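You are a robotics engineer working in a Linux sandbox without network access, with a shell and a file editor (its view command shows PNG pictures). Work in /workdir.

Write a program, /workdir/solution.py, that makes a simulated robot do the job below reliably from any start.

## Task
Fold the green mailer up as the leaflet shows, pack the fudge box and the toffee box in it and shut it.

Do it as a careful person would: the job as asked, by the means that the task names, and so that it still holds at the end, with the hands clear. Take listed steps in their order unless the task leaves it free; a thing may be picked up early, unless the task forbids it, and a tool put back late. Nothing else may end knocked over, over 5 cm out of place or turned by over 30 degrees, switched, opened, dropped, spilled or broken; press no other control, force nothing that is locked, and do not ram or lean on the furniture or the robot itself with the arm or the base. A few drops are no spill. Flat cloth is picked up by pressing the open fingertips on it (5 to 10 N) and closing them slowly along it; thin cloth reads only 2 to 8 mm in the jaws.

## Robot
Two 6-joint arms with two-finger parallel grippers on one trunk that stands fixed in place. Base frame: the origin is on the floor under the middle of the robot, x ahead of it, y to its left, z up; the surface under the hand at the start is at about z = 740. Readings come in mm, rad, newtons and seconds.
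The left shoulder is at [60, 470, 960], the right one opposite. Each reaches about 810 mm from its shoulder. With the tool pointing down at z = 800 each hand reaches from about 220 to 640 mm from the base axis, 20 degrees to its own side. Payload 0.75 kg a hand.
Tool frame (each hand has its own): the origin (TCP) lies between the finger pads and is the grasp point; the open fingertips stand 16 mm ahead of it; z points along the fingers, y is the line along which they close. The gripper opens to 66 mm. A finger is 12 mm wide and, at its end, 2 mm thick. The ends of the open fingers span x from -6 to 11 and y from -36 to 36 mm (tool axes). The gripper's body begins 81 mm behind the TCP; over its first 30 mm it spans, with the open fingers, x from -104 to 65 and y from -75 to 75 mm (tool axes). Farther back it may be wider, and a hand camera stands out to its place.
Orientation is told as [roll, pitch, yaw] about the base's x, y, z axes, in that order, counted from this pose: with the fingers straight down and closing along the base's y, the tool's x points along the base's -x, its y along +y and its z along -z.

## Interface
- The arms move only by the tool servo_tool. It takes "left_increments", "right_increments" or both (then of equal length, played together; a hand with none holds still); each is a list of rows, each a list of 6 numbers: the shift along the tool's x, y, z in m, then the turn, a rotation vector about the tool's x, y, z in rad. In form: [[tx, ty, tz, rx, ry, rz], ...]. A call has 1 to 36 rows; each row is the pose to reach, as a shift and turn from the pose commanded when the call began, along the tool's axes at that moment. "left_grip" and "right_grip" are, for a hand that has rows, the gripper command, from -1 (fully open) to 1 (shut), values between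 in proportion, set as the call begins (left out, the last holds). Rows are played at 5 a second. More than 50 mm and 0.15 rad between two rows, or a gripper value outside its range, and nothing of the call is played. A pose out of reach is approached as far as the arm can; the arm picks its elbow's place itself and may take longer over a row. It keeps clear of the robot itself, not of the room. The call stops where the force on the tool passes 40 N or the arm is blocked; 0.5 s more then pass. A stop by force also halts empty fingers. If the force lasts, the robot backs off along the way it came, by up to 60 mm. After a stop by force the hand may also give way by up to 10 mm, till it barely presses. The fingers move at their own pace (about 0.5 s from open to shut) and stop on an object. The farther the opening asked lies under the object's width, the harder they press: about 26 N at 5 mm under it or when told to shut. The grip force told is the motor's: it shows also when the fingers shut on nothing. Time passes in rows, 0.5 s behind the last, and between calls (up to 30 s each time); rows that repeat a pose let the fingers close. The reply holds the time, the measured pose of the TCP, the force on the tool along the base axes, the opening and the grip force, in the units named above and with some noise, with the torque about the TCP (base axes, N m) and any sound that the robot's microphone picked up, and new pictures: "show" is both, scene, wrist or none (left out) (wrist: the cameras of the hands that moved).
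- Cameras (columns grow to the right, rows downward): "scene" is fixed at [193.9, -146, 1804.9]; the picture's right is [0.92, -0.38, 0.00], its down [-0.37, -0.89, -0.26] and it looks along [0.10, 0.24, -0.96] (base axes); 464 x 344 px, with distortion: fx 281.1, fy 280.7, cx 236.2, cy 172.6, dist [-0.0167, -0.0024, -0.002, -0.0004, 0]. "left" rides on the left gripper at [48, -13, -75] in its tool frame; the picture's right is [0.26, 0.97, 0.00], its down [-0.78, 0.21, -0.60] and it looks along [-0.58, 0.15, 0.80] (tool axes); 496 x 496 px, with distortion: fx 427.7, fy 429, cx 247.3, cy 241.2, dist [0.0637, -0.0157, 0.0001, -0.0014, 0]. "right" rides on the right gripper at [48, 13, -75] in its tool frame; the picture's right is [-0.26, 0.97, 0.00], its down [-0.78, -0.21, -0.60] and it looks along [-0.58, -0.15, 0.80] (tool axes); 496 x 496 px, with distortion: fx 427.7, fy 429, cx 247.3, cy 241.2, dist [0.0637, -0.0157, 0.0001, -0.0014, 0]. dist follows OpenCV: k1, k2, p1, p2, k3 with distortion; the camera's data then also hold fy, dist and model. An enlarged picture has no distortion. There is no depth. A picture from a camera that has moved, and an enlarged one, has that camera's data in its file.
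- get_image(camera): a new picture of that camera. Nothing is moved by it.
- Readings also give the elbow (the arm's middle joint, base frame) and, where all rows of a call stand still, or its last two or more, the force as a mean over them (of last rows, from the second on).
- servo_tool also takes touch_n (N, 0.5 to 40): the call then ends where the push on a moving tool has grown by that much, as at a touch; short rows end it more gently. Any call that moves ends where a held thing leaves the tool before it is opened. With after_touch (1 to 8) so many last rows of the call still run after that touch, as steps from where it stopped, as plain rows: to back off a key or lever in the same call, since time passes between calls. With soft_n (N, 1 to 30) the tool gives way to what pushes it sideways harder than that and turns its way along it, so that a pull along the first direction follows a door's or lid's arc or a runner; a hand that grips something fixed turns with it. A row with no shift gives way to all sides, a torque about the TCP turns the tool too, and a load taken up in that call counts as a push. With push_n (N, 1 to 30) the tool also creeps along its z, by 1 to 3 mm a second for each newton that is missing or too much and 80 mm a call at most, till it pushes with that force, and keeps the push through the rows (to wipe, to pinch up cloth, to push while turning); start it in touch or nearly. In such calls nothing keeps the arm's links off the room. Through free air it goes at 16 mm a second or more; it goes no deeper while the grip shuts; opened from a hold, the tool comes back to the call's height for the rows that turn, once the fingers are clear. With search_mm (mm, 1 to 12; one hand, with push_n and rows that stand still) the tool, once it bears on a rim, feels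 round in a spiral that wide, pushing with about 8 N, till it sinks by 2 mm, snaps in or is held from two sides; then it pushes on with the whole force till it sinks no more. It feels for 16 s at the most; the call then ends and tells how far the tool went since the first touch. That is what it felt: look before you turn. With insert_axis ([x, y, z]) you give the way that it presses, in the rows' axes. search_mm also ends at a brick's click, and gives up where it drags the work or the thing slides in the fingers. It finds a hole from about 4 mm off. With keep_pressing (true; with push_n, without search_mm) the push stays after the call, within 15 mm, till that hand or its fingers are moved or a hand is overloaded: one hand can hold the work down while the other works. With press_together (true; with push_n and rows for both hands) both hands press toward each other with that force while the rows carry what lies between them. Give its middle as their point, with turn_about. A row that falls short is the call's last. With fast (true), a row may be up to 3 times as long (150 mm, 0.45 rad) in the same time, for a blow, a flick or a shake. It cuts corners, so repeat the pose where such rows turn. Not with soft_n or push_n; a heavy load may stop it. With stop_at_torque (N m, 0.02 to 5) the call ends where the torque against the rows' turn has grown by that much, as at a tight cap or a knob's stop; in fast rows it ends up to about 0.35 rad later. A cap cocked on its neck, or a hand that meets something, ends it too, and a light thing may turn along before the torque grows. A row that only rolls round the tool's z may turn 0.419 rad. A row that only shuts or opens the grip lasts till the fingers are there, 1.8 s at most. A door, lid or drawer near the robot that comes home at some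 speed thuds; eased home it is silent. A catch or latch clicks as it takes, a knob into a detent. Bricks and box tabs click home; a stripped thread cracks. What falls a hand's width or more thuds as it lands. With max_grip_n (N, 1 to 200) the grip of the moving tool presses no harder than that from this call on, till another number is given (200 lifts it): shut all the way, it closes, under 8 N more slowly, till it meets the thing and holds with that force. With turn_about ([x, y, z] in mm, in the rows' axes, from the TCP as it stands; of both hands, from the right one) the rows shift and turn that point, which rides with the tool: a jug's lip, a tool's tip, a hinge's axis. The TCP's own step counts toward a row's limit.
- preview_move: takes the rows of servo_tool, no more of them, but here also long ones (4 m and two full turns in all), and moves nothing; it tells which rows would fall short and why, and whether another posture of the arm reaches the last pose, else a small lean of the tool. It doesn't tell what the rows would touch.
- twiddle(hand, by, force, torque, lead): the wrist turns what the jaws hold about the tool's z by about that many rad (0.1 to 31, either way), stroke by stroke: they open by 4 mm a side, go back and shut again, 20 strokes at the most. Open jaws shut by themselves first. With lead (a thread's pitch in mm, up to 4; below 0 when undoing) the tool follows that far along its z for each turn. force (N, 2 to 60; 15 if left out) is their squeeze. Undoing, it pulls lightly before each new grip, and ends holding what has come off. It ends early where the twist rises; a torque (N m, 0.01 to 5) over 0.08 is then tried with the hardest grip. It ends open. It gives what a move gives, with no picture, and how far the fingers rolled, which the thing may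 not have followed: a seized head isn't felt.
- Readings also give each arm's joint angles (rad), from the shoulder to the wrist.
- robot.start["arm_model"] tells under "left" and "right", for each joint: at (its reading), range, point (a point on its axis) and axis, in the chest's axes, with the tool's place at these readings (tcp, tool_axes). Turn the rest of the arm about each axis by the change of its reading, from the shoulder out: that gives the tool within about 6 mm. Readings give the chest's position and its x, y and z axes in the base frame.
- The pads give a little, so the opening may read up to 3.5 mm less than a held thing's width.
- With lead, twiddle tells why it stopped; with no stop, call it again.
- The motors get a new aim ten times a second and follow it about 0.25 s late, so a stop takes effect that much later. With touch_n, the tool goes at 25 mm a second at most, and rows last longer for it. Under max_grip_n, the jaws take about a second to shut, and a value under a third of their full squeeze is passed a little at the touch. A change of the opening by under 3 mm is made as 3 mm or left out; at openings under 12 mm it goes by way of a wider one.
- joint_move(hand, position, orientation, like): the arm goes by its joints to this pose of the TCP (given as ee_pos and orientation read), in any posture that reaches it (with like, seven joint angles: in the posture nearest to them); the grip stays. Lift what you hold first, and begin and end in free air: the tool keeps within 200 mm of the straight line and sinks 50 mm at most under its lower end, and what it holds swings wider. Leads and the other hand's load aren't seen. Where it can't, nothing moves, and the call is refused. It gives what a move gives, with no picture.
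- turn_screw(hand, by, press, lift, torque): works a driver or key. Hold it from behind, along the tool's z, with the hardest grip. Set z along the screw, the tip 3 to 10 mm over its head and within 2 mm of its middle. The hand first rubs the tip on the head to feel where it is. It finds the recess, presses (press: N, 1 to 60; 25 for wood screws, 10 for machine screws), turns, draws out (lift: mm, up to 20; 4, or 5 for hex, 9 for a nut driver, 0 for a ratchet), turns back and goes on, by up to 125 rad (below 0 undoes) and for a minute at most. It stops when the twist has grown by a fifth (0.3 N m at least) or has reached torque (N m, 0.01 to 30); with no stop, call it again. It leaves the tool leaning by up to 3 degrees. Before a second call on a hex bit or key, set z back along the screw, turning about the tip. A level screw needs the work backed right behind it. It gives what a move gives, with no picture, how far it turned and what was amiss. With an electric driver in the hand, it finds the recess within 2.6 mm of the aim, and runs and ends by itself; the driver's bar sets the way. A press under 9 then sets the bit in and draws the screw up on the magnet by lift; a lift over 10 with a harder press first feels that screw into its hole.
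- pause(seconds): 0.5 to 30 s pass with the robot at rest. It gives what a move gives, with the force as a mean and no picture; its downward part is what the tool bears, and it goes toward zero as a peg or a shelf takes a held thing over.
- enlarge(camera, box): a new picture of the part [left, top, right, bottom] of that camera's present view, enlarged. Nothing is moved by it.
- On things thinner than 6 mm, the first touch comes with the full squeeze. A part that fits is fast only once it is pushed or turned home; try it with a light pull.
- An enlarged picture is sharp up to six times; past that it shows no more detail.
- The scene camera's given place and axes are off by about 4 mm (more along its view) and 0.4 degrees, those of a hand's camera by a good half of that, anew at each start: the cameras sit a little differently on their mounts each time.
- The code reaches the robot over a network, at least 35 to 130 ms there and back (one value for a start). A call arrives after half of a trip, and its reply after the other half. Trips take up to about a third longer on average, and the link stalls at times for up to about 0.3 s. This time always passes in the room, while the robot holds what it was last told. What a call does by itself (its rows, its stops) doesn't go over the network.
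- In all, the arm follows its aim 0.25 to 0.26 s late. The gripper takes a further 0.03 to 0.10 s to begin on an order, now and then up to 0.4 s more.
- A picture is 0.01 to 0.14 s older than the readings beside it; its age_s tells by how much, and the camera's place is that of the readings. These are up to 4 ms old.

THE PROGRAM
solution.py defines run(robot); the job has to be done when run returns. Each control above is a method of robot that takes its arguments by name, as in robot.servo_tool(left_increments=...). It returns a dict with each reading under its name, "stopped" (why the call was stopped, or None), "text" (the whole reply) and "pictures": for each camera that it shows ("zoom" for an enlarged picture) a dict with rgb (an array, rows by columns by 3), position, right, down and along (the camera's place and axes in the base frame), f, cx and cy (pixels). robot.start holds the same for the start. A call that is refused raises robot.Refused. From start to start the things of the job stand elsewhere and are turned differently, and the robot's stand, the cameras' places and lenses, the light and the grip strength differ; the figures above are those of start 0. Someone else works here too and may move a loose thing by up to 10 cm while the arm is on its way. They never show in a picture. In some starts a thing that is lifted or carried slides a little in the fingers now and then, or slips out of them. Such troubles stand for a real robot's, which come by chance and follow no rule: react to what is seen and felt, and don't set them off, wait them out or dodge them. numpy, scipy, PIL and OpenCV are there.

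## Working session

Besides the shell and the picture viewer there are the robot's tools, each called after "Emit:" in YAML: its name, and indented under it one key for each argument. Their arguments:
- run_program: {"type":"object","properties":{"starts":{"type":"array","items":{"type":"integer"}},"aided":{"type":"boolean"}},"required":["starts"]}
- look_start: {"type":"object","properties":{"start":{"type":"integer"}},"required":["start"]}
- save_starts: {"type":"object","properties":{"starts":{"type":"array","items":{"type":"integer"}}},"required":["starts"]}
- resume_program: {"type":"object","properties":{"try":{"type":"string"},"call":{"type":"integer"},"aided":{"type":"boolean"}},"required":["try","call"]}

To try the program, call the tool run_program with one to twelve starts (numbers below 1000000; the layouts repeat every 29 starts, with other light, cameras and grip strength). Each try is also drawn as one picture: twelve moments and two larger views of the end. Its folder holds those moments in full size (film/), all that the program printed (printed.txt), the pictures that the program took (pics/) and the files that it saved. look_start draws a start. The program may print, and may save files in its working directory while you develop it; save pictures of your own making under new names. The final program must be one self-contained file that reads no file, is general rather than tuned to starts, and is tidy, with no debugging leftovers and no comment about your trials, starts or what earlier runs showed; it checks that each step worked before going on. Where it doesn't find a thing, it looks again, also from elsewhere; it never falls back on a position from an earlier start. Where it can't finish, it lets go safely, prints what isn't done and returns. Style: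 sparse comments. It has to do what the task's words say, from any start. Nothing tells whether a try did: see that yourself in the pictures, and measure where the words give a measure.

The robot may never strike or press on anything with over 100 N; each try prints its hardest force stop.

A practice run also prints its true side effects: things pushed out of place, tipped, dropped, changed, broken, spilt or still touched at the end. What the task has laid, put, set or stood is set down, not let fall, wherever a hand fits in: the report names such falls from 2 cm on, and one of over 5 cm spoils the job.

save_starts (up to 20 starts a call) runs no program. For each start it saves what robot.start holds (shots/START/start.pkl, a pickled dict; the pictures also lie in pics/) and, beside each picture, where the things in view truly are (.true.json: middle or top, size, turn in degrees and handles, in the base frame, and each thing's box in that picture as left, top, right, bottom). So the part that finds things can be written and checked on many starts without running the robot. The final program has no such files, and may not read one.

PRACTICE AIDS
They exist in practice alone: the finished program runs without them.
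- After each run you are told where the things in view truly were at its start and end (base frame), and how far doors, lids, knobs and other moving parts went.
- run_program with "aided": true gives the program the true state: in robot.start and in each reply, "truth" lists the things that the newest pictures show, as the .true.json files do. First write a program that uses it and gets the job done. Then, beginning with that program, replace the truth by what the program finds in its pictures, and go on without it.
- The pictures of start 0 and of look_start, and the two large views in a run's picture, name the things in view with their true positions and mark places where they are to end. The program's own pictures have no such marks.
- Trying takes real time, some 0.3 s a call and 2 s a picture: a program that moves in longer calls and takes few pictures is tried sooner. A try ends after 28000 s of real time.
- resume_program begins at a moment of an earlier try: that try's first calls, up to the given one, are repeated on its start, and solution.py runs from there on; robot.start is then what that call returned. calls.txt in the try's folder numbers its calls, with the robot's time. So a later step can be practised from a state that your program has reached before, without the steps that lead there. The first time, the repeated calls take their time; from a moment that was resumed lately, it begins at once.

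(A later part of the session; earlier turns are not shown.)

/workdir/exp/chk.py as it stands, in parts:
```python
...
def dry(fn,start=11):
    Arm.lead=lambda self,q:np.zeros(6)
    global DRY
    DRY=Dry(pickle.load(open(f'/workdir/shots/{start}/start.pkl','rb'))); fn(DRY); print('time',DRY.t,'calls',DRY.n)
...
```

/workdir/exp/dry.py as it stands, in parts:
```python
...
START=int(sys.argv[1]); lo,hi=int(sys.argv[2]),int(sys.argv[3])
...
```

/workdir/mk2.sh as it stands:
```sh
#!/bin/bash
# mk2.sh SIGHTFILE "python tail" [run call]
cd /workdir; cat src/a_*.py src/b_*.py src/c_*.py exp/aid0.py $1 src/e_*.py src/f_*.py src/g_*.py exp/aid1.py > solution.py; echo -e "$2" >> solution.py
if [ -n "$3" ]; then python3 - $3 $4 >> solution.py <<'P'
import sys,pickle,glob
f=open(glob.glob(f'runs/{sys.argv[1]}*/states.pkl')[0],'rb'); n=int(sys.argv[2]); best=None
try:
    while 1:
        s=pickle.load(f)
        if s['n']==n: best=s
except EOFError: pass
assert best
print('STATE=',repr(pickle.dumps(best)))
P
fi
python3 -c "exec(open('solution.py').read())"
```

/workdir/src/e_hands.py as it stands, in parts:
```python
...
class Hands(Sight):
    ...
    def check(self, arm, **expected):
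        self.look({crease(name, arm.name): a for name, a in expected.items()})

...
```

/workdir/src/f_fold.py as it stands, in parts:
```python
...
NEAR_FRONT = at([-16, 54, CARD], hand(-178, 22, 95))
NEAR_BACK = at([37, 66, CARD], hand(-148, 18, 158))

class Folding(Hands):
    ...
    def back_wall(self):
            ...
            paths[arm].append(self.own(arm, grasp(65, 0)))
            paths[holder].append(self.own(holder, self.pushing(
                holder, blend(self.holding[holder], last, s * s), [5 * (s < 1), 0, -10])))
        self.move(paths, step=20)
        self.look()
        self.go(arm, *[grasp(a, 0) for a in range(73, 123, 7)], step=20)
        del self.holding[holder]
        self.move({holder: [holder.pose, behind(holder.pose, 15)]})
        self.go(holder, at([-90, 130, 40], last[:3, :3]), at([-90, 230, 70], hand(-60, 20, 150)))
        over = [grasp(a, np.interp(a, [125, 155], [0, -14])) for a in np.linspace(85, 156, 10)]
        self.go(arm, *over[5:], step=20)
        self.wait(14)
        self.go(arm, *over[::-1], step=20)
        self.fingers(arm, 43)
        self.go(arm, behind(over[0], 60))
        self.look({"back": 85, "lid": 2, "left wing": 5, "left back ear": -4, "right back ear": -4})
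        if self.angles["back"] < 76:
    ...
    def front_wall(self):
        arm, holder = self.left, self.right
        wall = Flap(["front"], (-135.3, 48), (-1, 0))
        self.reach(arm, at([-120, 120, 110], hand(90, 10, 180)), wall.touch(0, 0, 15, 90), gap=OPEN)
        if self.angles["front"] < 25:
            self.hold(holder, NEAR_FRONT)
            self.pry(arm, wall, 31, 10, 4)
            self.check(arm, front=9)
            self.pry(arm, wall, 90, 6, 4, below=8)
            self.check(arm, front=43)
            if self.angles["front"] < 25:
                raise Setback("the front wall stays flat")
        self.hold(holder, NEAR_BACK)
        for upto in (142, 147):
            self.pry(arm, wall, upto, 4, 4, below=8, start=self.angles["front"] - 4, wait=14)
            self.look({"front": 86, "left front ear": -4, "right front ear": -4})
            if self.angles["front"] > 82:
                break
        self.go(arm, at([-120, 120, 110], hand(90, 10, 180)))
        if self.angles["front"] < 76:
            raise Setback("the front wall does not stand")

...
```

View /workdir/pics/z.png

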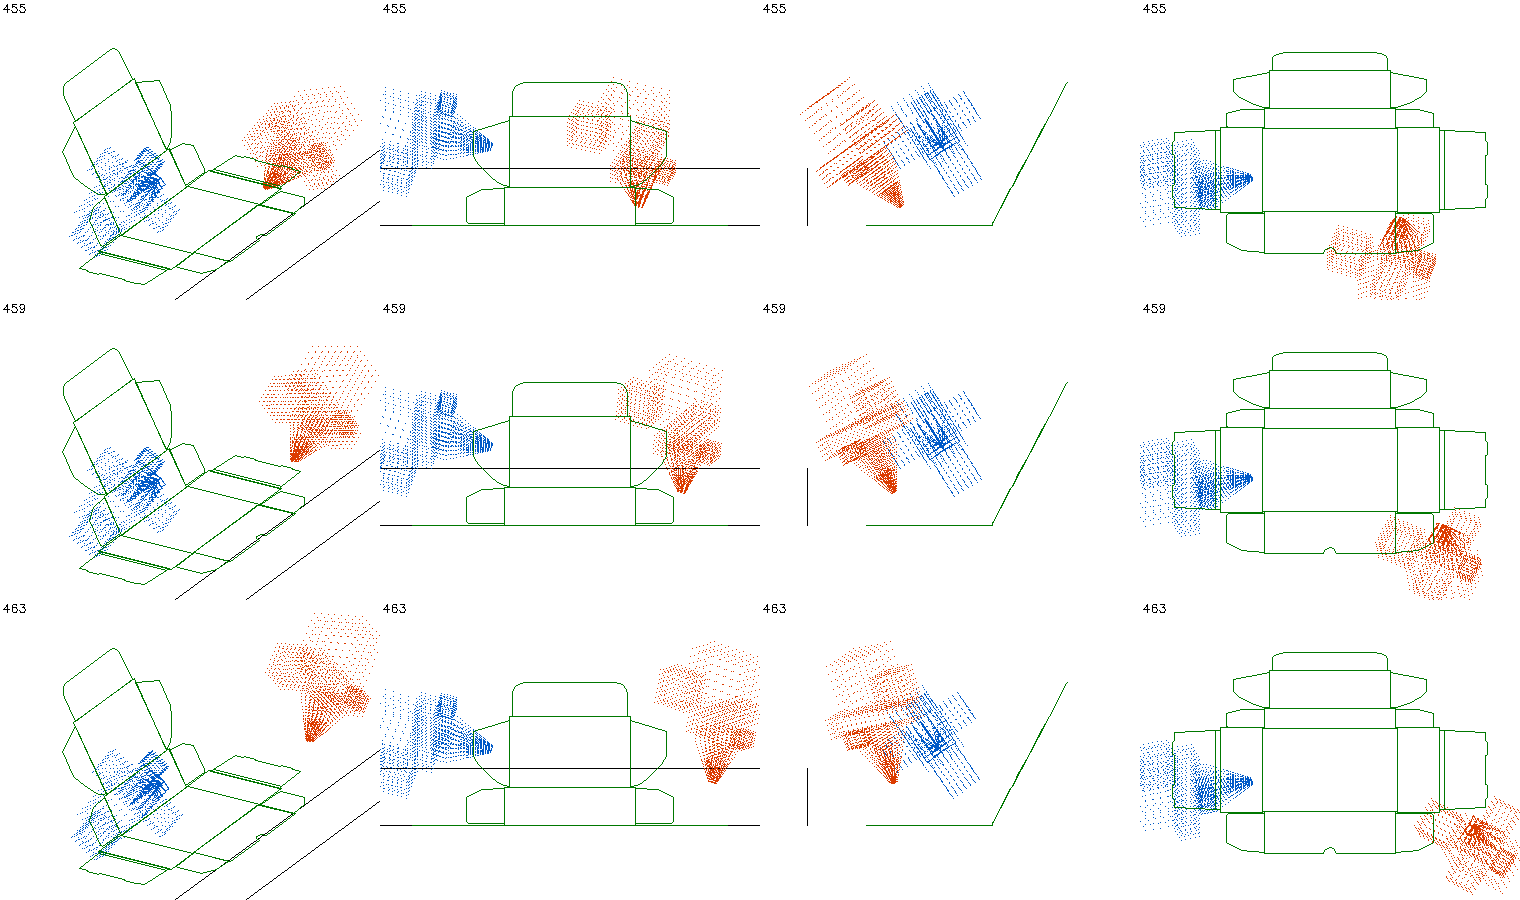

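```bash
cd /workdir; sed -i 's/at(\[37, 66, CARD\], hand(-148, 18, 158))/at([32, 75, CARD], hand(-180, 17, 186))/; s/at(\[-90, 130, 40\], last/at([-80, 135, 48], last/; s/(-135.3, 48)/(-135.3, 46)/' src/f_fold.py; python3 exp/dry.py 9 1 3; ./mk2.sh exp/stub.py "" && echo built
```

```text
== 1 the back wall 65 0
== 2 the front wall 148 249
front_wall:113  644 r.cam~lid:8 r.cam~Rwing:8
front_wall:113  647 r.cam~lid:7 r.cam~Rwing:8
front_wall:113  649 r.cam~lid:7 r.cam~Rwing:8
== 3 the left back ear 214 249
back_ear:125  731 r.cam~lid:7 r.cam~Rwing:8
back_ear:136  792 l.rail~lid:6 l.rail~Lwing:5
back_ear:138  806 l.rail~Lwing:4
252.20000000000005 106
built
```

Emit:
run_program:
  starts: [0,2,9,15,18,21]
  aided: true

```text
start 0: the program crashed; ended at 0 s after 0 calls; force stops 0; side effects: none; picture: runs/060_start0/film.png
truly, at the start (base frame, mm): green mailer middle [302.0, 195.0, 741.0], turned -84.0 degrees; fudge box middle [382.0, 495.0, 751.0], turned 18.0 degrees; green mailer inside top [306.0, 196.0, 743.0], turned -84.0 degrees; toffee box middle [359.0, -255.0, 750.0], turned -170.0 degrees; green mailer left inner wall middle [280.0, 412.0, 741.0], turned to 0.0 degrees (shut 90.0, open 0.0); green mailer right wall top middle [320.0, 15.0, 741.0], turned to 0.0 degrees (shut 90.0, open 0.0); green mailer right inner wall middle [324.0, -22.0, 741.0], turned to 0.0 degrees (shut 90.0, open 0.0); green mailer left wall top middle [284.0, 375.0, 741.0], turned to 0.0 degrees (shut 90.0, open 0.0); green mailer right outer wall middle [317.0, 53.0, 741.0], turned to 0.0 degrees (shut 90.0, open 0.0); green mailer left back ear middle [388.0, 340.0, 741.0], turned to 0.0 degrees (shut 90.0, open 0.0); green mailer right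 back ear middle [415.0, 71.0, 741.0], turned to 0.0 degrees (shut 90.0, open 0.0); green mailer left outer wall middle [288.0, 338.0, 741.0], turned to 0.0 degrees (shut 90.0, open 0.0); green mailer right front ear middle [217.0, 51.0, 741.0], turned to -0.0 degrees (shut 90.0, open 0.0); green mailer left lid wing middle [491.0, 338.0, 741.0], turned to 0.0 degrees (shut 90.0, open 0.0); green mailer right lid wing middle [515.0, 93.0, 741.0], turned to 0.0 degrees (shut 90.0, open 0.0); green mailer left front ear middle [190.0, 320.0, 741.0], turned to -0.0 degrees (shut 90.0, open 0.0)
truly, at the end (base frame, mm): green mailer middle [302.0, 195.0, 741.0], turned -84.0 degrees; fudge box middle [382.0, 495.0, 751.0], turned 18.0 degrees; green mailer inside top [306.0, 196.0, 743.0], turned -84.0 degrees; toffee box middle [359.0, -255.0, 750.0], turned -170.0 degrees; green mailer left inner wall middle [280.0, 412.0, 741.0], turned to 0.0 degrees (shut 90.0, open 0.0); green mailer right wall top middle [320.0, 15.0, 741.0], turned to 0.0 degrees (shut 90.0, open 0.0); green mailer right inner wall middle [324.0, -22.0, 741.0], turned to 0.0 degrees (shut 90.0, open 0.0); green mailer left wall top middle [284.0, 375.0, 741.0], turned to 0.0 degrees (shut 90.0, open 0.0); green mailer right outer wall middle [317.0, 53.0, 741.0], turned to 0.0 degrees (shut 90.0, open 0.0); green mailer left back ear middle [388.0, 340.0, 741.0], turned to 0.0 degrees (shut 90.0, open 0.0); green mailer right back ear middle [415.0, 71.0, 741.0], turned to 0.0 degrees (shut 90.0, open 0.0); green mailer left outer wall middle [288.0, 338.0, 741.0], turned to 0.0 degrees (shut 90.0, open 0.0); green mailer right front ear middle [217.0, 51.0, 741.0], turned to -0.0 degrees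 (shut 90.0, open 0.0); green mailer left lid wing middle [491.0, 338.0, 741.0], turned to 0.0 degrees (shut 90.0, open 0.0); green mailer right lid wing middle [515.0, 93.0, 741.0], turned to 0.0 degrees (shut 90.0, open 0.0); green mailer left front ear middle [190.0, 320.0, 741.0], turned to -0.0 degrees (shut 90.0, open 0.0)
truly, parts that move: green mailer left inner wall turns from 90 (shut) to 0 (open) degrees: 0 at the start, 0 to 0 on the way, 0 at the end; green mailer right wall top turns from 90 (shut) to 0 (open) degrees: 0 at the start, 0 to 0 on the way, 0 at the end; green mailer right inner wall turns from 90 (shut) to 0 (open) degrees: 0 at the start, 0 to 0 on the way, 0 at the end; green mailer left wall top turns from 90 (shut) to 0 (open) degrees: 0 at the start, 0 to 0 on the way, 0 at the end; green mailer right outer wall turns from 90 (shut) to 0 (open) degrees: 0 at the start, 0 to 0 on the way, 0 at the end; green mailer left back ear turns from 90 (shut) to 0 (open) degrees: 0 at the start, 0 to 0 on the way, 0 at the end; green mailer right back ear turns from 90 (shut) to 0 (open) degrees: 0 at the start, 0 to 0 on the way, 0 at the end; green mailer left outer wall turns from 90 (shut) to 0 (open) degrees: 0 at the start, 0 to 0 on the way, 0 at the end
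AttributeError: 'function' object has no attribute 'rint'

The above exception was the direct cause of the following exception:

Traceback (most recent call last):
  File "solution.py", line 1094, in run
    name,step=steps[i]; job.at=i; job.step_name=name; mark(job,f'{i} {name}')
                                                      ~~~~^^^^^^^^^^^^^^^^^^^
  File "solution.py", line 337, in mark
    log('MARK',tag,'t',round(b.reply['t']),'Fmax',np.round(getattr(TAP,'F',[0,0])).tolist()); TAP.F=[0,0]
                                                  ~~~~~~~~^^^^^^^^^^^^^^^^^^^^^^^^
TypeError: loop of ufunc does not support argument 0 of type function which has no callable rint method

start 2: the program crashed; ended at 0 s after 0 calls; force stops 0; side effects: none; picture: runs/060_start2/film.png
truly, at the start (base frame, mm): green mailer middle [235.0, 51.0, 741.0], turned -83.0 degrees; fudge box middle [277.0, 442.0, 751.0], turned 49.0 degrees; green mailer inside top [239.0, 51.0, 743.0], turned -83.0 degrees; toffee box middle [271.0, -287.0, 750.0], turned 92.0 degrees; green mailer right back ear middle [351.0, -71.0, 741.0], turned to 0.0 degrees (shut 90.0, open 0.0); green mailer left lid wing middle [420.0, 198.0, 741.0], turned to 0.0 degrees (shut 90.0, open 0.0); green mailer right lid wing middle [450.0, -46.0, 741.0], turned to 0.0 degrees (shut 90.0, open 0.0); green mailer back wall middle [336.0, 63.0, 741.0], turned to -0.0 degrees (shut 90.0, open 0.0); green mailer right outer wall middle [253.0, -91.0, 741.0], turned to 0.0 degrees (shut 90.0, open 0.0); green mailer right wall top middle [257.0, -129.0, 741.0], turned to 0.0 degrees (shut 90.0, open 0.0); green mailer lid middle [434.0, 76.0, 741.0], turned to 0.0 degrees (shut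 90.0, open 0.0); green mailer right inner wall middle [262.0, -166.0, 741.0], turned to 0.0 degrees (shut 90.0, open 0.0); green mailer left back ear middle [318.0, 197.0, 741.0], turned to 0.0 degrees (shut 90.0, open 0.0); green mailer tuck flap middle [529.0, 87.0, 741.0], turned to -0.0 degrees (shut 90.0, open 0.0); green mailer right front ear middle [153.0, -95.0, 741.0], turned to -0.0 degrees (shut 90.0, open 0.0); mailer leaflet middle [751.0, 162.0, 873.0], turned -101.0 degrees
truly, at the end (base frame, mm): green mailer middle [235.0, 51.0, 741.0], turned -83.0 degrees; fudge box middle [277.0, 442.0, 751.0], turned 49.0 degrees; green mailer inside top [239.0, 51.0, 743.0], turned -83.0 degrees; toffee box middle [271.0, -287.0, 750.0], turned 92.0 degrees; green mailer right back ear middle [351.0, -71.0, 741.0], turned to 0.0 degrees (shut 90.0, open 0.0); green mailer left lid wing middle [420.0, 198.0, 741.0], turned to 0.0 degrees (shut 90.0, open 0.0); green mailer right lid wing middle [450.0, -46.0, 741.0], turned to 0.0 degrees (shut 90.0, open 0.0); green mailer back wall middle [336.0, 63.0, 741.0], turned to -0.0 degrees (shut 90.0, open 0.0); green mailer right outer wall middle [253.0, -91.0, 741.0], turned to 0.0 degrees (shut 90.0, open 0.0); green mailer right wall top middle [257.0, -129.0, 741.0], turned to 0.0 degrees (shut 90.0, open 0.0); green mailer lid middle [434.0, 76.0, 741.0], turned to 0.0 degrees (shut 90.0, open 0.0); green mailer right inner wall middle [262.0, -166.0, 741.0], turned to 0.0 degrees (shut 90.0, open 0.0); green mailer left back ear middle [318.0, 197.0, 741.0], turned to 0.0 degrees (shut 90.0, open 0.0); green mailer tuck flap middle [529.0, 87.0, 741.0], turned to -0.0 degrees (shut 90.0, open 0.0); green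 mailer right front ear middle [153.0, -95.0, 741.0], turned to -0.0 degrees (shut 90.0, open 0.0); mailer leaflet middle [751.0, 162.0, 873.0], turned -101.0 degrees
truly, parts that move: green mailer right back ear turns from 90 (shut) to 0 (open) degrees: 0 at the start, 0 to 0 on the way, 0 at the end; green mailer left lid wing turns from 90 (shut) to 0 (open) degrees: 0 at the start, 0 to 0 on the way, 0 at the end; green mailer right lid wing turns from 90 (shut) to 0 (open) degrees: 0 at the start, 0 to 0 on the way, 0 at the end; green mailer back wall turns from 90 (shut) to 0 (open) degrees: -0 at the start, -0 to -0 on the way, -0 at the end; green mailer right outer wall turns from 90 (shut) to 0 (open) degrees: 0 at the start, 0 to 0 on the way, 0 at the end; green mailer right wall top turns from 90 (shut) to 0 (open) degrees: 0 at the start, 0 to 0 on the way, 0 at the end; green mailer lid turns from 90 (shut) to 0 (open) degrees: 0 at the start, 0 to 0 on the way, 0 at the end; green mailer right inner wall turns from 90 (shut) to 0 (open) degrees: 0 at the start, 0 to 0 on the way, 0 at the end
AttributeError: 'function' object has no attribute 'rint'

The above exception was the direct cause of the following exception:

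Traceback (most recent call last):
  File "solution.py", line 1094, in run
    name,step=steps[i]; job.at=i; job.step_name=name; mark(job,f'{i} {name}')
                                                      ~~~~^^^^^^^^^^^^^^^^^^^
  File "solution.py", line 337, in mark
    log('MARK',tag,'t',round(b.reply['t']),'Fmax',np.round(getattr(TAP,'F',[0,0])).tolist()); TAP.F=[0,0]
                                                  ~~~~~~~~^^^^^^^^^^^^^^^^^^^^^^^^
TypeError: loop of ufunc does not support argument 0 of type function which has no callable rint method

start 9: the program crashed; ended at 0 s after 0 calls; force stops 0; side effects: none; picture: runs/060_start9/film.png
truly, at the start (base frame, mm): green mailer middle [329.0, -77.0, 741.0], turned -130.0 degrees; fudge box middle [374.0, 345.0, 751.0], turned -173.0 degrees; green mailer inside top [332.0, -79.0, 743.0], turned -130.0 degrees; toffee box middle [322.0, -391.0, 750.0], turned 53.0 degrees; green mailer right back ear middle [320.0, -244.0, 741.0], turned to 0.0 degrees (shut 90.0, open 0.0); green mailer back wall middle [407.0, -141.0, 741.0], turned to -0.0 degrees (shut 90.0, open 0.0); green mailer right lid wing middle [406.0, -300.0, 741.0], turned to 0.0 degrees (shut 90.0, open 0.0); green mailer right outer wall middle [238.0, -187.0, 741.0], turned to 0.0 degrees (shut 90.0, open 0.0); green mailer lid middle [484.0, -205.0, 741.0], turned to 0.0 degrees (shut 90.0, open 0.0); green mailer right wall top middle [214.0, -216.0, 741.0], turned to 0.0 degrees (shut 90.0, open 0.0); green mailer left front ear middle [339.0, 91.0, 741.0], turned to -0.0 degrees (shut 90.0, open 0.0); green mailer right inner wall middle [190.0, -245.0, 741.0], turned to 0.0 degrees (shut 90.0,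 open 0.0); green mailer front wall middle [252.0, -12.0, 741.0], turned to 0.0 degrees (shut 90.0, open 0.0); green mailer left outer wall middle [421.0, 33.0, 741.0], turned to 0.0 degrees (shut 90.0, open 0.0); green mailer tuck flap middle [558.0, -266.0, 741.0], turned to -0.0 degrees (shut 90.0, open 0.0); green mailer right front ear middle [166.0, -117.0, 741.0], turned to -0.0 degrees (shut 90.0, open 0.0)
truly, at the end (base frame, mm): green mailer middle [329.0, -77.0, 741.0], turned -130.0 degrees; fudge box middle [374.0, 345.0, 751.0], turned -173.0 degrees; green mailer inside top [332.0, -79.0, 743.0], turned -130.0 degrees; toffee box middle [322.0, -391.0, 750.0], turned 53.0 degrees; green mailer right back ear middle [320.0, -244.0, 741.0], turned to 0.0 degrees (shut 90.0, open 0.0); green mailer back wall middle [407.0, -141.0, 741.0], turned to -0.0 degrees (shut 90.0, open 0.0); green mailer right lid wing middle [406.0, -300.0, 741.0], turned to 0.0 degrees (shut 90.0, open 0.0); green mailer right outer wall middle [238.0, -187.0, 741.0], turned to 0.0 degrees (shut 90.0, open 0.0); green mailer lid middle [484.0, -205.0, 741.0], turned to 0.0 degrees (shut 90.0, open 0.0); green mailer right wall top middle [214.0, -216.0, 741.0], turned to 0.0 degrees (shut 90.0, open 0.0); green mailer left front ear middle [339.0, 91.0, 741.0], turned to -0.0 degrees (shut 90.0, open 0.0); green mailer right inner wall middle [190.0, -245.0, 741.0], turned to 0.0 degrees (shut 90.0, open 0.0); green mailer front wall middle [252.0, -12.0, 741.0], turned to 0.0 degrees (shut 90.0, open 0.0); green mailer left outer wall middle [421.0, 33.0, 741.0], turned to 0.0 degrees (shut 90.0, open 0.0); green mailer tuck flap middle [558.0, -266.0, 741.0], turned to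 -0.0 degrees (shut 90.0, open 0.0); green mailer right front ear middle [166.0, -117.0, 741.0], turned to -0.0 degrees (shut 90.0, open 0.0)
truly, parts that move: green mailer right back ear turns from 90 (shut) to 0 (open) degrees: 0 at the start, 0 to 0 on the way, 0 at the end; green mailer back wall turns from 90 (shut) to 0 (open) degrees: -0 at the start, -0 to -0 on the way, -0 at the end; green mailer right lid wing turns from 90 (shut) to 0 (open) degrees: 0 at the start, 0 to 0 on the way, 0 at the end; green mailer right outer wall turns from 90 (shut) to 0 (open) degrees: 0 at the start, 0 to 0 on the way, 0 at the end; green mailer lid turns from 90 (shut) to 0 (open) degrees: 0 at the start, 0 to 0 on the way, 0 at the end; green mailer right wall top turns from 90 (shut) to 0 (open) degrees: 0 at the start, 0 to 0 on the way, 0 at the end; green mailer left front ear turns from 90 (shut) to 0 (open) degrees: -0 at the start, -0 to -0 on the way, -0 at the end; green mailer right inner wall turns from 90 (shut) to 0 (open) degrees: 0 at the start, 0 to 0 on the way, 0 at the end
AttributeError: 'function' object has no attribute 'rint'

The above exception was the direct cause of the following exception:

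Traceback (most recent call last):
  File "solution.py", line 1094, in run
    name,step=steps[i]; job.at=i; job.step_name=name; mark(job,f'{i} {name}')
                                                      ~~~~^^^^^^^^^^^^^^^^^^^
  File "solution.py", line 337, in mark
    log('MARK',tag,'t',round(b.reply['t']),'Fmax',np.round(getattr(TAP,'F',[0,0])).tolist()); TAP.F=[0,0]
                                                  ~~~~~~~~^^^^^^^^^^^^^^^^^^^^^^^^
TypeError: loop of ufunc does not support argument 0 of type function which has no callable rint method

start 15: the program crashed; ended at 0 s after 0 calls; force stops 0; side effects: none; picture: runs/060_start15/film.png
truly, at the start (base frame, mm): green mailer middle [296.0, -104.0, 741.0], turned -68.0 degrees; fudge box middle [388.0, 326.0, 751.0], turned -117.0 degrees; green mailer inside top [300.0, -102.0, 743.0], turned -68.0 degrees; toffee box middle [436.0, -494.0, 750.0], turned 154.0 degrees; green mailer left outer wall middle [244.0, 29.0, 741.0], turned to 0.0 degrees (shut 90.0, open 0.0); green mailer left back ear middle [340.0, 58.0, 741.0], turned to 0.0 degrees (shut 90.0, open 0.0); green mailer left wall top middle [230.0, 64.0, 741.0], turned to 0.0 degrees (shut 90.0, open 0.0); green mailer right inner wall middle [376.0, -307.0, 741.0], turned to 0.0 degrees (shut 90.0, open 0.0); green mailer left inner wall middle [216.0, 99.0, 741.0], turned to 0.0 degrees (shut 90.0, open 0.0); green mailer right wall top middle [363.0, -272.0, 741.0], turned to 0.0 degrees (shut 90.0, open 0.0); green mailer right outer wall middle [349.0, -237.0, 741.0], turned to 0.0 degrees (shut 90.0, open 0.0); green mailer back wall middle [391.0, -67.0, 741.0], turned to -0.0 degrees (shut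 90.0, open 0.0); green mailer left front ear middle [154.0, -15.0, 741.0], turned to -0.0 degrees (shut 90.0, open 0.0); green mailer left lid wing middle [439.0, 85.0, 741.0], turned to 0.0 degrees (shut 90.0, open 0.0); green mailer right back ear middle [439.0, -193.0, 741.0], turned to 0.0 degrees (shut 90.0, open 0.0); green mailer right front ear middle [253.0, -266.0, 741.0], turned to -0.0 degrees (shut 90.0, open 0.0)
truly, at the end (base frame, mm): green mailer middle [296.0, -104.0, 741.0], turned -68.0 degrees; fudge box middle [388.0, 326.0, 751.0], turned -117.0 degrees; green mailer inside top [300.0, -102.0, 743.0], turned -68.0 degrees; toffee box middle [436.0, -494.0, 750.0], turned 154.0 degrees; green mailer left outer wall middle [244.0, 29.0, 741.0], turned to 0.0 degrees (shut 90.0, open 0.0); green mailer left back ear middle [340.0, 58.0, 741.0], turned to 0.0 degrees (shut 90.0, open 0.0); green mailer left wall top middle [230.0, 64.0, 741.0], turned to 0.0 degrees (shut 90.0, open 0.0); green mailer right inner wall middle [376.0, -307.0, 741.0], turned to 0.0 degrees (shut 90.0, open 0.0); green mailer left inner wall middle [216.0, 99.0, 741.0], turned to 0.0 degrees (shut 90.0, open 0.0); green mailer right wall top middle [363.0, -272.0, 741.0], turned to 0.0 degrees (shut 90.0, open 0.0); green mailer right outer wall middle [349.0, -237.0, 741.0], turned to 0.0 degrees (shut 90.0, open 0.0); green mailer back wall middle [391.0, -67.0, 741.0], turned to -0.0 degrees (shut 90.0, open 0.0); green mailer left front ear middle [154.0, -15.0, 741.0], turned to -0.0 degrees (shut 90.0, open 0.0); green mailer left lid wing middle [439.0, 85.0, 741.0], turned to 0.0 degrees (shut 90.0, open 0.0); green mailer right back ear middle [439.0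, -193.0, 741.0], turned to 0.0 degrees (shut 90.0, open 0.0); green mailer right front ear middle [253.0, -266.0, 741.0], turned to -0.0 degrees (shut 90.0, open 0.0)
truly, parts that move: green mailer left outer wall turns from 90 (shut) to 0 (open) degrees: 0 at the start, 0 to 0 on the way, 0 at the end; green mailer left back ear turns from 90 (shut) to 0 (open) degrees: 0 at the start, 0 to 0 on the way, 0 at the end; green mailer left wall top turns from 90 (shut) to 0 (open) degrees: 0 at the start, 0 to 0 on the way, 0 at the end; green mailer right inner wall turns from 90 (shut) to 0 (open) degrees: 0 at the start, 0 to 0 on the way, 0 at the end; green mailer left inner wall turns from 90 (shut) to 0 (open) degrees: 0 at the start, 0 to 0 on the way, 0 at the end; green mailer right wall top turns from 90 (shut) to 0 (open) degrees: 0 at the start, 0 to 0 on the way, 0 at the end; green mailer right outer wall turns from 90 (shut) to 0 (open) degrees: 0 at the start, 0 to 0 on the way, 0 at the end; green mailer back wall turns from 90 (shut) to 0 (open) degrees: -0 at the start, -0 to -0 on the way, -0 at the end
AttributeError: 'function' object has no attribute 'rint'

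The above exception was the direct cause of the following exception:

Traceback (most recent call last):
  File "solution.py", line 1094, in run
    name,step=steps[i]; job.at=i; job.step_name=name; mark(job,f'{i} {name}')
                                                      ~~~~^^^^^^^^^^^^^^^^^^^
  File "solution.py", line 337, in mark
    log('MARK',tag,'t',round(b.reply['t']),'Fmax',np.round(getattr(TAP,'F',[0,0])).tolist()); TAP.F=[0,0]
                                                  ~~~~~~~~^^^^^^^^^^^^^^^^^^^^^^^^
TypeError: loop of ufunc does not support argument 0 of type function which has no callable rint method

start 18: the program crashed; ended at 0 s after 0 calls; force stops 0; side effects: none; picture: runs/060_start18/film.png
truly, at the start (base frame, mm): green mailer middle [344.0, -173.0, 741.0], turned -119.0 degrees; fudge box middle [378.0, 340.0, 751.0], turned -25.0 degrees; green mailer inside top [347.0, -175.0, 743.0], turned -119.0 degrees; toffee box middle [402.0, -476.0, 750.0], turned 59.0 degrees; green mailer right back ear middle [365.0, -340.0, 741.0], turned to 0.0 degrees (shut 90.0, open 0.0); green mailer right wall top middle [255.0, -331.0, 741.0], turned to 0.0 degrees (shut 90.0, open 0.0); green mailer right lid wing middle [459.0, -379.0, 741.0], turned to 0.0 degrees (shut 90.0, open 0.0); green mailer right outer wall middle [274.0, -298.0, 741.0], turned to 0.0 degrees (shut 90.0, open 0.0); green mailer right inner wall middle [237.0, -363.0, 741.0], turned to 0.0 degrees (shut 90.0, open 0.0); green mailer back wall middle [432.0, -223.0, 741.0], turned to -0.0 degrees (shut 90.0, open 0.0); green mailer left front ear middle [323.0, -7.0, 741.0], turned to -0.0 degrees (shut 90.0, open 0.0); green mailer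 lid middle [519.0, -271.0, 741.0], turned to 0.0 degrees (shut 90.0, open 0.0); green mailer right front ear middle [191.0, -242.0, 741.0], turned to -0.0 degrees (shut 90.0, open 0.0); green mailer front wall middle [256.0, -124.0, 741.0], turned to 0.0 degrees (shut 90.0, open 0.0); green mailer left outer wall middle [414.0, -48.0, 741.0], turned to 0.0 degrees (shut 90.0, open 0.0); green mailer left wall top middle [432.0, -15.0, 741.0], turned to 0.0 degrees (shut 90.0, open 0.0)
truly, at the end (base frame, mm): green mailer middle [344.0, -173.0, 741.0], turned -119.0 degrees; fudge box middle [378.0, 340.0, 751.0], turned -25.0 degrees; green mailer inside top [347.0, -175.0, 743.0], turned -119.0 degrees; toffee box middle [402.0, -476.0, 750.0], turned 59.0 degrees; green mailer right back ear middle [365.0, -340.0, 741.0], turned to 0.0 degrees (shut 90.0, open 0.0); green mailer right wall top middle [255.0, -331.0, 741.0], turned to 0.0 degrees (shut 90.0, open 0.0); green mailer right lid wing middle [459.0, -379.0, 741.0], turned to 0.0 degrees (shut 90.0, open 0.0); green mailer right outer wall middle [274.0, -298.0, 741.0], turned to 0.0 degrees (shut 90.0, open 0.0); green mailer right inner wall middle [237.0, -363.0, 741.0], turned to 0.0 degrees (shut 90.0, open 0.0); green mailer back wall middle [432.0, -223.0, 741.0], turned to -0.0 degrees (shut 90.0, open 0.0); green mailer left front ear middle [323.0, -7.0, 741.0], turned to -0.0 degrees (shut 90.0, open 0.0); green mailer lid middle [519.0, -271.0, 741.0], turned to 0.0 degrees (shut 90.0, open 0.0); green mailer right front ear middle [191.0, -242.0, 741.0], turned to -0.0 degrees (shut 90.0, open 0.0); green mailer front wall middle [256.0, -124.0, 741.0], turned to 0.0 degrees (shut 90.0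, open 0.0); green mailer left outer wall middle [414.0, -48.0, 741.0], turned to 0.0 degrees (shut 90.0, open 0.0); green mailer left wall top middle [432.0, -15.0, 741.0], turned to 0.0 degrees (shut 90.0, open 0.0)
truly, parts that move: green mailer right back ear turns from 90 (shut) to 0 (open) degrees: 0 at the start, 0 to 0 on the way, 0 at the end; green mailer right wall top turns from 90 (shut) to 0 (open) degrees: 0 at the start, 0 to 0 on the way, 0 at the end; green mailer right lid wing turns from 90 (shut) to 0 (open) degrees: 0 at the start, 0 to 0 on the way, 0 at the end; green mailer right outer wall turns from 90 (shut) to 0 (open) degrees: 0 at the start, 0 to 0 on the way, 0 at the end; green mailer right inner wall turns from 90 (shut) to 0 (open) degrees: 0 at the start, 0 to 0 on the way, 0 at the end; green mailer back wall turns from 90 (shut) to 0 (open) degrees: -0 at the start, -0 to -0 on the way, -0 at the end; green mailer left front ear turns from 90 (shut) to 0 (open) degrees: -0 at the start, -0 to -0 on the way, -0 at the end; green mailer lid turns from 90 (shut) to 0 (open) degrees: 0 at the start, 0 to 0 on the way, 0 at the end
AttributeError: 'function' object has no attribute 'rint'

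The above exception was the direct cause of the following exception:

Traceback (most recent call last):
  File "solution.py", line 1094, in run
    name,step=steps[i]; job.at=i; job.step_name=name; mark(job,f'{i} {name}')
                                                      ~~~~^^^^^^^^^^^^^^^^^^^
  File "solution.py", line 337, in mark
    log('MARK',tag,'t',round(b.reply['t']),'Fmax',np.round(getattr(TAP,'F',[0,0])).tolist()); TAP.F=[0,0]
                                                  ~~~~~~~~^^^^^^^^^^^^^^^^^^^^^^^^
TypeError: loop of ufunc does not support argument 0 of type function which has no callable rint method

start 21: the program crashed; ended at 0 s after 0 calls; force stops 0; side effects: none; picture: runs/060_start21/film.png
truly, at the start (base frame, mm): green mailer middle [236.0, -61.0, 741.0], turned -95.0 degrees; fudge box middle [332.0, 302.0, 751.0], turned 173.0 degrees; green mailer inside top [240.0, -61.0, 743.0], turned -95.0 degrees; toffee box middle [275.0, -440.0, 750.0], turned -97.0 degrees; green mailer left back ear middle [348.0, 64.0, 741.0], turned to 0.0 degrees (shut 90.0, open 0.0); green mailer left outer wall middle [249.0, 82.0, 741.0], turned to 0.0 degrees (shut 90.0, open 0.0); green mailer back wall middle [336.0, -70.0, 741.0], turned to -0.0 degrees (shut 90.0, open 0.0); green mailer left wall top middle [253.0, 119.0, 741.0], turned to 0.0 degrees (shut 90.0, open 0.0); green mailer right back ear middle [322.0, -205.0, 741.0], turned to 0.0 degrees (shut 90.0, open 0.0); green mailer left inner wall middle [256.0, 156.0, 741.0], turned to 0.0 degrees (shut 90.0, open 0.0); green mailer right lid wing middle [425.0, -202.0, 741.0], turned to 0.0 degrees (shut 90.0, open 0.0); green mailer left lid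 wing middle [448.0, 43.0, 741.0], turned to 0.0 degrees (shut 90.0, open 0.0); green mailer lid middle [435.0, -80.0, 741.0], turned to 0.0 degrees (shut 90.0, open 0.0); green mailer right wall top middle [218.0, -241.0, 741.0], turned to 0.0 degrees (shut 90.0, open 0.0); green mailer right outer wall middle [222.0, -203.0, 741.0], turned to 0.0 degrees (shut 90.0, open 0.0); green mailer right inner wall middle [215.0, -278.0, 741.0], turned to 0.0 degrees (shut 90.0, open 0.0)
truly, at the end (base frame, mm): green mailer middle [236.0, -61.0, 741.0], turned -95.0 degrees; fudge box middle [332.0, 302.0, 751.0], turned 173.0 degrees; green mailer inside top [240.0, -61.0, 743.0], turned -95.0 degrees; toffee box middle [275.0, -440.0, 750.0], turned -97.0 degrees; green mailer left back ear middle [348.0, 64.0, 741.0], turned to 0.0 degrees (shut 90.0, open 0.0); green mailer left outer wall middle [249.0, 82.0, 741.0], turned to 0.0 degrees (shut 90.0, open 0.0); green mailer back wall middle [336.0, -70.0, 741.0], turned to -0.0 degrees (shut 90.0, open 0.0); green mailer left wall top middle [253.0, 119.0, 741.0], turned to 0.0 degrees (shut 90.0, open 0.0); green mailer right back ear middle [322.0, -205.0, 741.0], turned to 0.0 degrees (shut 90.0, open 0.0); green mailer left inner wall middle [256.0, 156.0, 741.0], turned to 0.0 degrees (shut 90.0, open 0.0); green mailer right lid wing middle [425.0, -202.0, 741.0], turned to 0.0 degrees (shut 90.0, open 0.0); green mailer left lid wing middle [448.0, 43.0, 741.0], turned to 0.0 degrees (shut 90.0, open 0.0); green mailer lid middle [435.0, -80.0, 741.0], turned to 0.0 degrees (shut 90.0, open 0.0); green mailer right wall top middle [218.0, -241.0, 741.0], turned to 0.0 degrees (shut 90.0, open 0.0); green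 mailer right outer wall middle [222.0, -203.0, 741.0], turned to 0.0 degrees (shut 90.0, open 0.0); green mailer right inner wall middle [215.0, -278.0, 741.0], turned to 0.0 degrees (shut 90.0, open 0.0)
truly, parts that move: green mailer left back ear turns from 90 (shut) to 0 (open) degrees: 0 at the start, 0 to 0 on the way, 0 at the end; green mailer left outer wall turns from 90 (shut) to 0 (open) degrees: 0 at the start, 0 to 0 on the way, 0 at the end; green mailer back wall turns from 90 (shut) to 0 (open) degrees: -0 at the start, -0 to -0 on the way, -0 at the end; green mailer left wall top turns from 90 (shut) to 0 (open) degrees: 0 at the start, 0 to 0 on the way, 0 at the end; green mailer right back ear turns from 90 (shut) to 0 (open) degrees: 0 at the start, 0 to 0 on the way, 0 at the end; green mailer left inner wall turns from 90 (shut) to 0 (open) degrees: 0 at the start, 0 to 0 on the way, 0 at the end; green mailer right lid wing turns from 90 (shut) to 0 (open) degrees: 0 at the start, 0 to 0 on the way, 0 at the end; green mailer left lid wing turns from 90 (shut) to 0 (open) degrees: 0 at the start, 0 to 0 on the way, 0 at the end
AttributeError: 'function' object has no attribute 'rint'

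The above exception was the direct cause of the following exception:

Traceback (most recent call last):
  File "solution.py", line 1094, in run
    name,step=steps[i]; job.at=i; job.step_name=name; mark(job,f'{i} {name}')
                                                      ~~~~^^^^^^^^^^^^^^^^^^^
  File "solution.py", line 337, in mark
    log('MARK',tag,'t',round(b.reply['t']),'Fmax',np.round(getattr(TAP,'F',[0,0])).tolist()); TAP.F=[0,0]
                                                  ~~~~~~~~^^^^^^^^^^^^^^^^^^^^^^^^
TypeError: loop of ufunc does not support argument 0 of type function which has no callable rint method
```

```bash
cd /workdir && ls && ls src exp dev && wc -l src/*.py exp/aid0.py exp/aid1.py exp/stub.py && cat mk2.sh && cat exp/aid0.py exp/aid1.py
```

```text
dev
dry.sh
dry2.sh
exp
lg.sh
lg2.sh
mk.sh
mk2.sh
old
pics
runs
shots
solution.py
src
start0
dev:
a1.py
a2.py
a3.py
a4.py
a5.py
a6.py
a7.py
base.py
cam.py
e1.py
e10.py
e2.py
e3.py
e4.py
e5.py
e6.py
e7.py
e8.py
e9.py
flat.py
kin.py
mont.py
mot.py
ortho11.npy

exp:
aid0.py
aid1.py
cal0.py
chk.py
dbg.py
dry.py
f.py
flat0.py
g.py
h.py
k.py
opt.py
plot.py
stub.py
x1.py
x10.py
x11.py
x12.py
x13.py
x14.py
x15.py
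x16.py
x17.py
x18.py
x19.py
x2.py
x20.py
x21.py
x22.py
x23.py
x3.py
x4.py
x5.py
x6.py
x7.py
x8.py
x9.py

src:
a_geom.py
b_arm.py
c_model.py
e_hands.py
f_fold.py
g_pack.py
   71 src/a_geom.py
  166 src/b_arm.py
   55 src/c_model.py
  176 src/e_hands.py
  311 src/f_fold.py
  181 src/g_pack.py
   50 exp/aid0.py
   17 exp/aid1.py
   77 exp/stub.py
 1104 total
#!/bin/bash
# mk2.sh SIGHTFILE "python tail" [run call]
cd /workdir; cat src/a_*.py src/b_*.py src/c_*.py exp/aid0.py $1 src/e_*.py src/f_*.py src/g_*.py exp/aid1.py > solution.py; echo -e "$2" >> solution.py
if [ -n "$3" ]; then python3 - $3 $4 >> solution.py <<'P'
import sys,pickle,glob
f=open(glob.glob(f'runs/{sys.argv[1]}*/states.pkl')[0],'rb'); n=int(sys.argv[2]); best=None
try:
    while 1:
        s=pickle.load(f)
        if s['n']==n: best=s
except EOFError: pass
assert best
print('STATE=',repr(pickle.dumps(best)))
P
fi
python3 -c "exec(open('solution.py').read())"

import pickle, time
def f1(a): return np.round(np.asarray(a,float),1).tolist()
class Tap:
    def __init__(s,r): s._r=r; s.n=0; s.start=r.start; s.Refused=r.Refused; s.out=open('log.txt','w'); s.T={}
    def __getattr__(s,k):
        f=getattr(s._r,k)
        def g(**a):
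            r=f(**a); s.n+=1
            x=[l for l in r['text'].split('\n') if not l.startswith(('t:','left_','right_','chest','left joints','right joints','stops so far'))]
            if x and k not in('get_image','enlarge'): log(f'>>',' / '.join(x)[:160])
            if r.get('pictures'):
                t=r.get('truth') or []; t=t['things'] if isinstance(t,dict) else t
                for y in t: y['n']=s.n; s.T[y['name'].replace('green mailer','').strip()]=y
            if 'left_force' in r: s.F=[max(a,norm(r[h+'_force'])) for a,h in zip(getattr(s,'F',[0,0]),('left','right'))]
            return r
        return g
def log(*a): print(f'#{TAP.n}',*a,file=TAP.out,flush=True)
def tap(r):
    global TAP; TAP=Tap(r); return TAP
NAMES={'front':'front wall','back':'back wall','lid':'lid','tuck':'tuck flap'}
REF={'front wall':(-66.5,0),'back wall':(66.5,0)}
for s_,n_ in ((1,'left'),(-1,'right')):
    REF[n_+' outer wall']=(0,108.3*s_)
    for k_,v_ in (('front ear',)*2,('back ear',)*2,('outer','outer wall'),('top','wall top'),('inner','inner wall'),('wing','lid wing')): NAMES[n_+' '+k_]=n_+' '+v_
def true_state(T):
    A={k:T[v]['now'] for k,v in NAMES.items() if v in T}; m=T.get(''); M=None
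    if m: M=on_table(*m['centre'][:2],m['yaw']+90)
    P=np.array([REF[n] for n in REF if n in T]+([(0,0)] if m else [])); Q=np.array([T[n]['pivot'][:2] for n in REF if n in T]+([m['centre'][:2]] if m else []))
    if len(P)>=3:
        a,c=P-P.mean(0),Q-Q.mean(0); y=np.degrees(np.arctan2((a[:,0]*c[:,1]-a[:,1]*c[:,0]).sum(),(a*c).sum())); M=on_table(*(Q.mean(0)-rz(y)[:2,:2]@P.mean(0)),y)
    return M,A
def fmt(M,A):
    def a(n): return '%d'%round(A[n]) if n in A else '-'
    return (f'({M[0,3]:.0f},{M[1,3]:.0f},{yaw_of(M):.1f})' if M is not None else '()')+f" F{a('front')} B{a('back')} l{a('lid')} t{a('tuck')}"+''.join(f" |e{a(d+' front ear')},{a(d+' back ear')} s{a(d+' outer')},{a(d+' top')},{a(d+' inner')} w{a(d+' wing')}" for d in ('left','right'))
def pack_pic(p): return dict({k:v for k,v in p.items() if k!='rgb'},png=cv2.imencode('.png',p['rgb'])[1])
def record(b,kind,pics,n0,**k):
    T={n:x for n,x in TAP.T.items() if x['n']>n0}
    arms={a.name:dict(joints=a.joints,reading=a.reading,offsets=a.offsets,mount=a.mount,gap=a.gap,holding=a in getattr(b,'holding',{})) for a in b.arms}
    with open('looks.pkl','ab') as f: pickle.dump(dict(n=TAP.n,kind=kind,step=getattr(b,'step_name',''),frame=b.frame,angles=dict(b.angles),pics={c:pack_pic(p) for c,p in pics.items()},arms=arms,truth=T,**k),f)
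    return T
def mark(b,tag=''):
    st={k:v for k,v in b.__dict__.items() if k not in('robot','reply','left','right','arms','holding')}
    with open('states.pkl','ab') as f: pickle.dump(dict(n=TAP.n,st=st,arms=[a.__dict__ for a in b.arms],holding={a.name:T for a,T in b.holding.items()}),f)
    log('MARK',tag,'t',round(b.reply['t']),'Fmax',np.round(getattr(TAP,'F',[0,0])).tolist()); TAP.F=[0,0]
def resume(b):
    s=pickle.loads(STATE); b.__dict__.update(s['st']); TAP.n=s['n']
    for a,d in zip(b.arms,s['arms']): a.__dict__.update(d)
    b.holding={getattr(b,n):T for n,T in s['holding'].items()}
STATE=None

def run(robot):
    job=Packing(tap(robot)); job.at=0
    if STATE: resume(job)
    steps=job.steps()
    for i in range(job.at,min(len(steps),LAST+1)):
        name,step=steps[i]; job.at=i; job.step_name=name; mark(job,f'{i} {name}')
        for attempt in range(TRIES):
            try: step(); break
            except Setback as why:
                log('SETBACK',name,'|',why,[(f1(apply(inv(job.frame)@a.pose,TIP)),np.round(a.force).tolist(),a.gap) for a in job.arms]); job.look()
                try: job.let_go()
                except Setback as why: log('LETGO',why)
                job.look()
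        else: print('gave up at',name); return
    job.at=i+1; mark(job,'end'); job.look(); print('done')
LAST=99; TRIES=2
```

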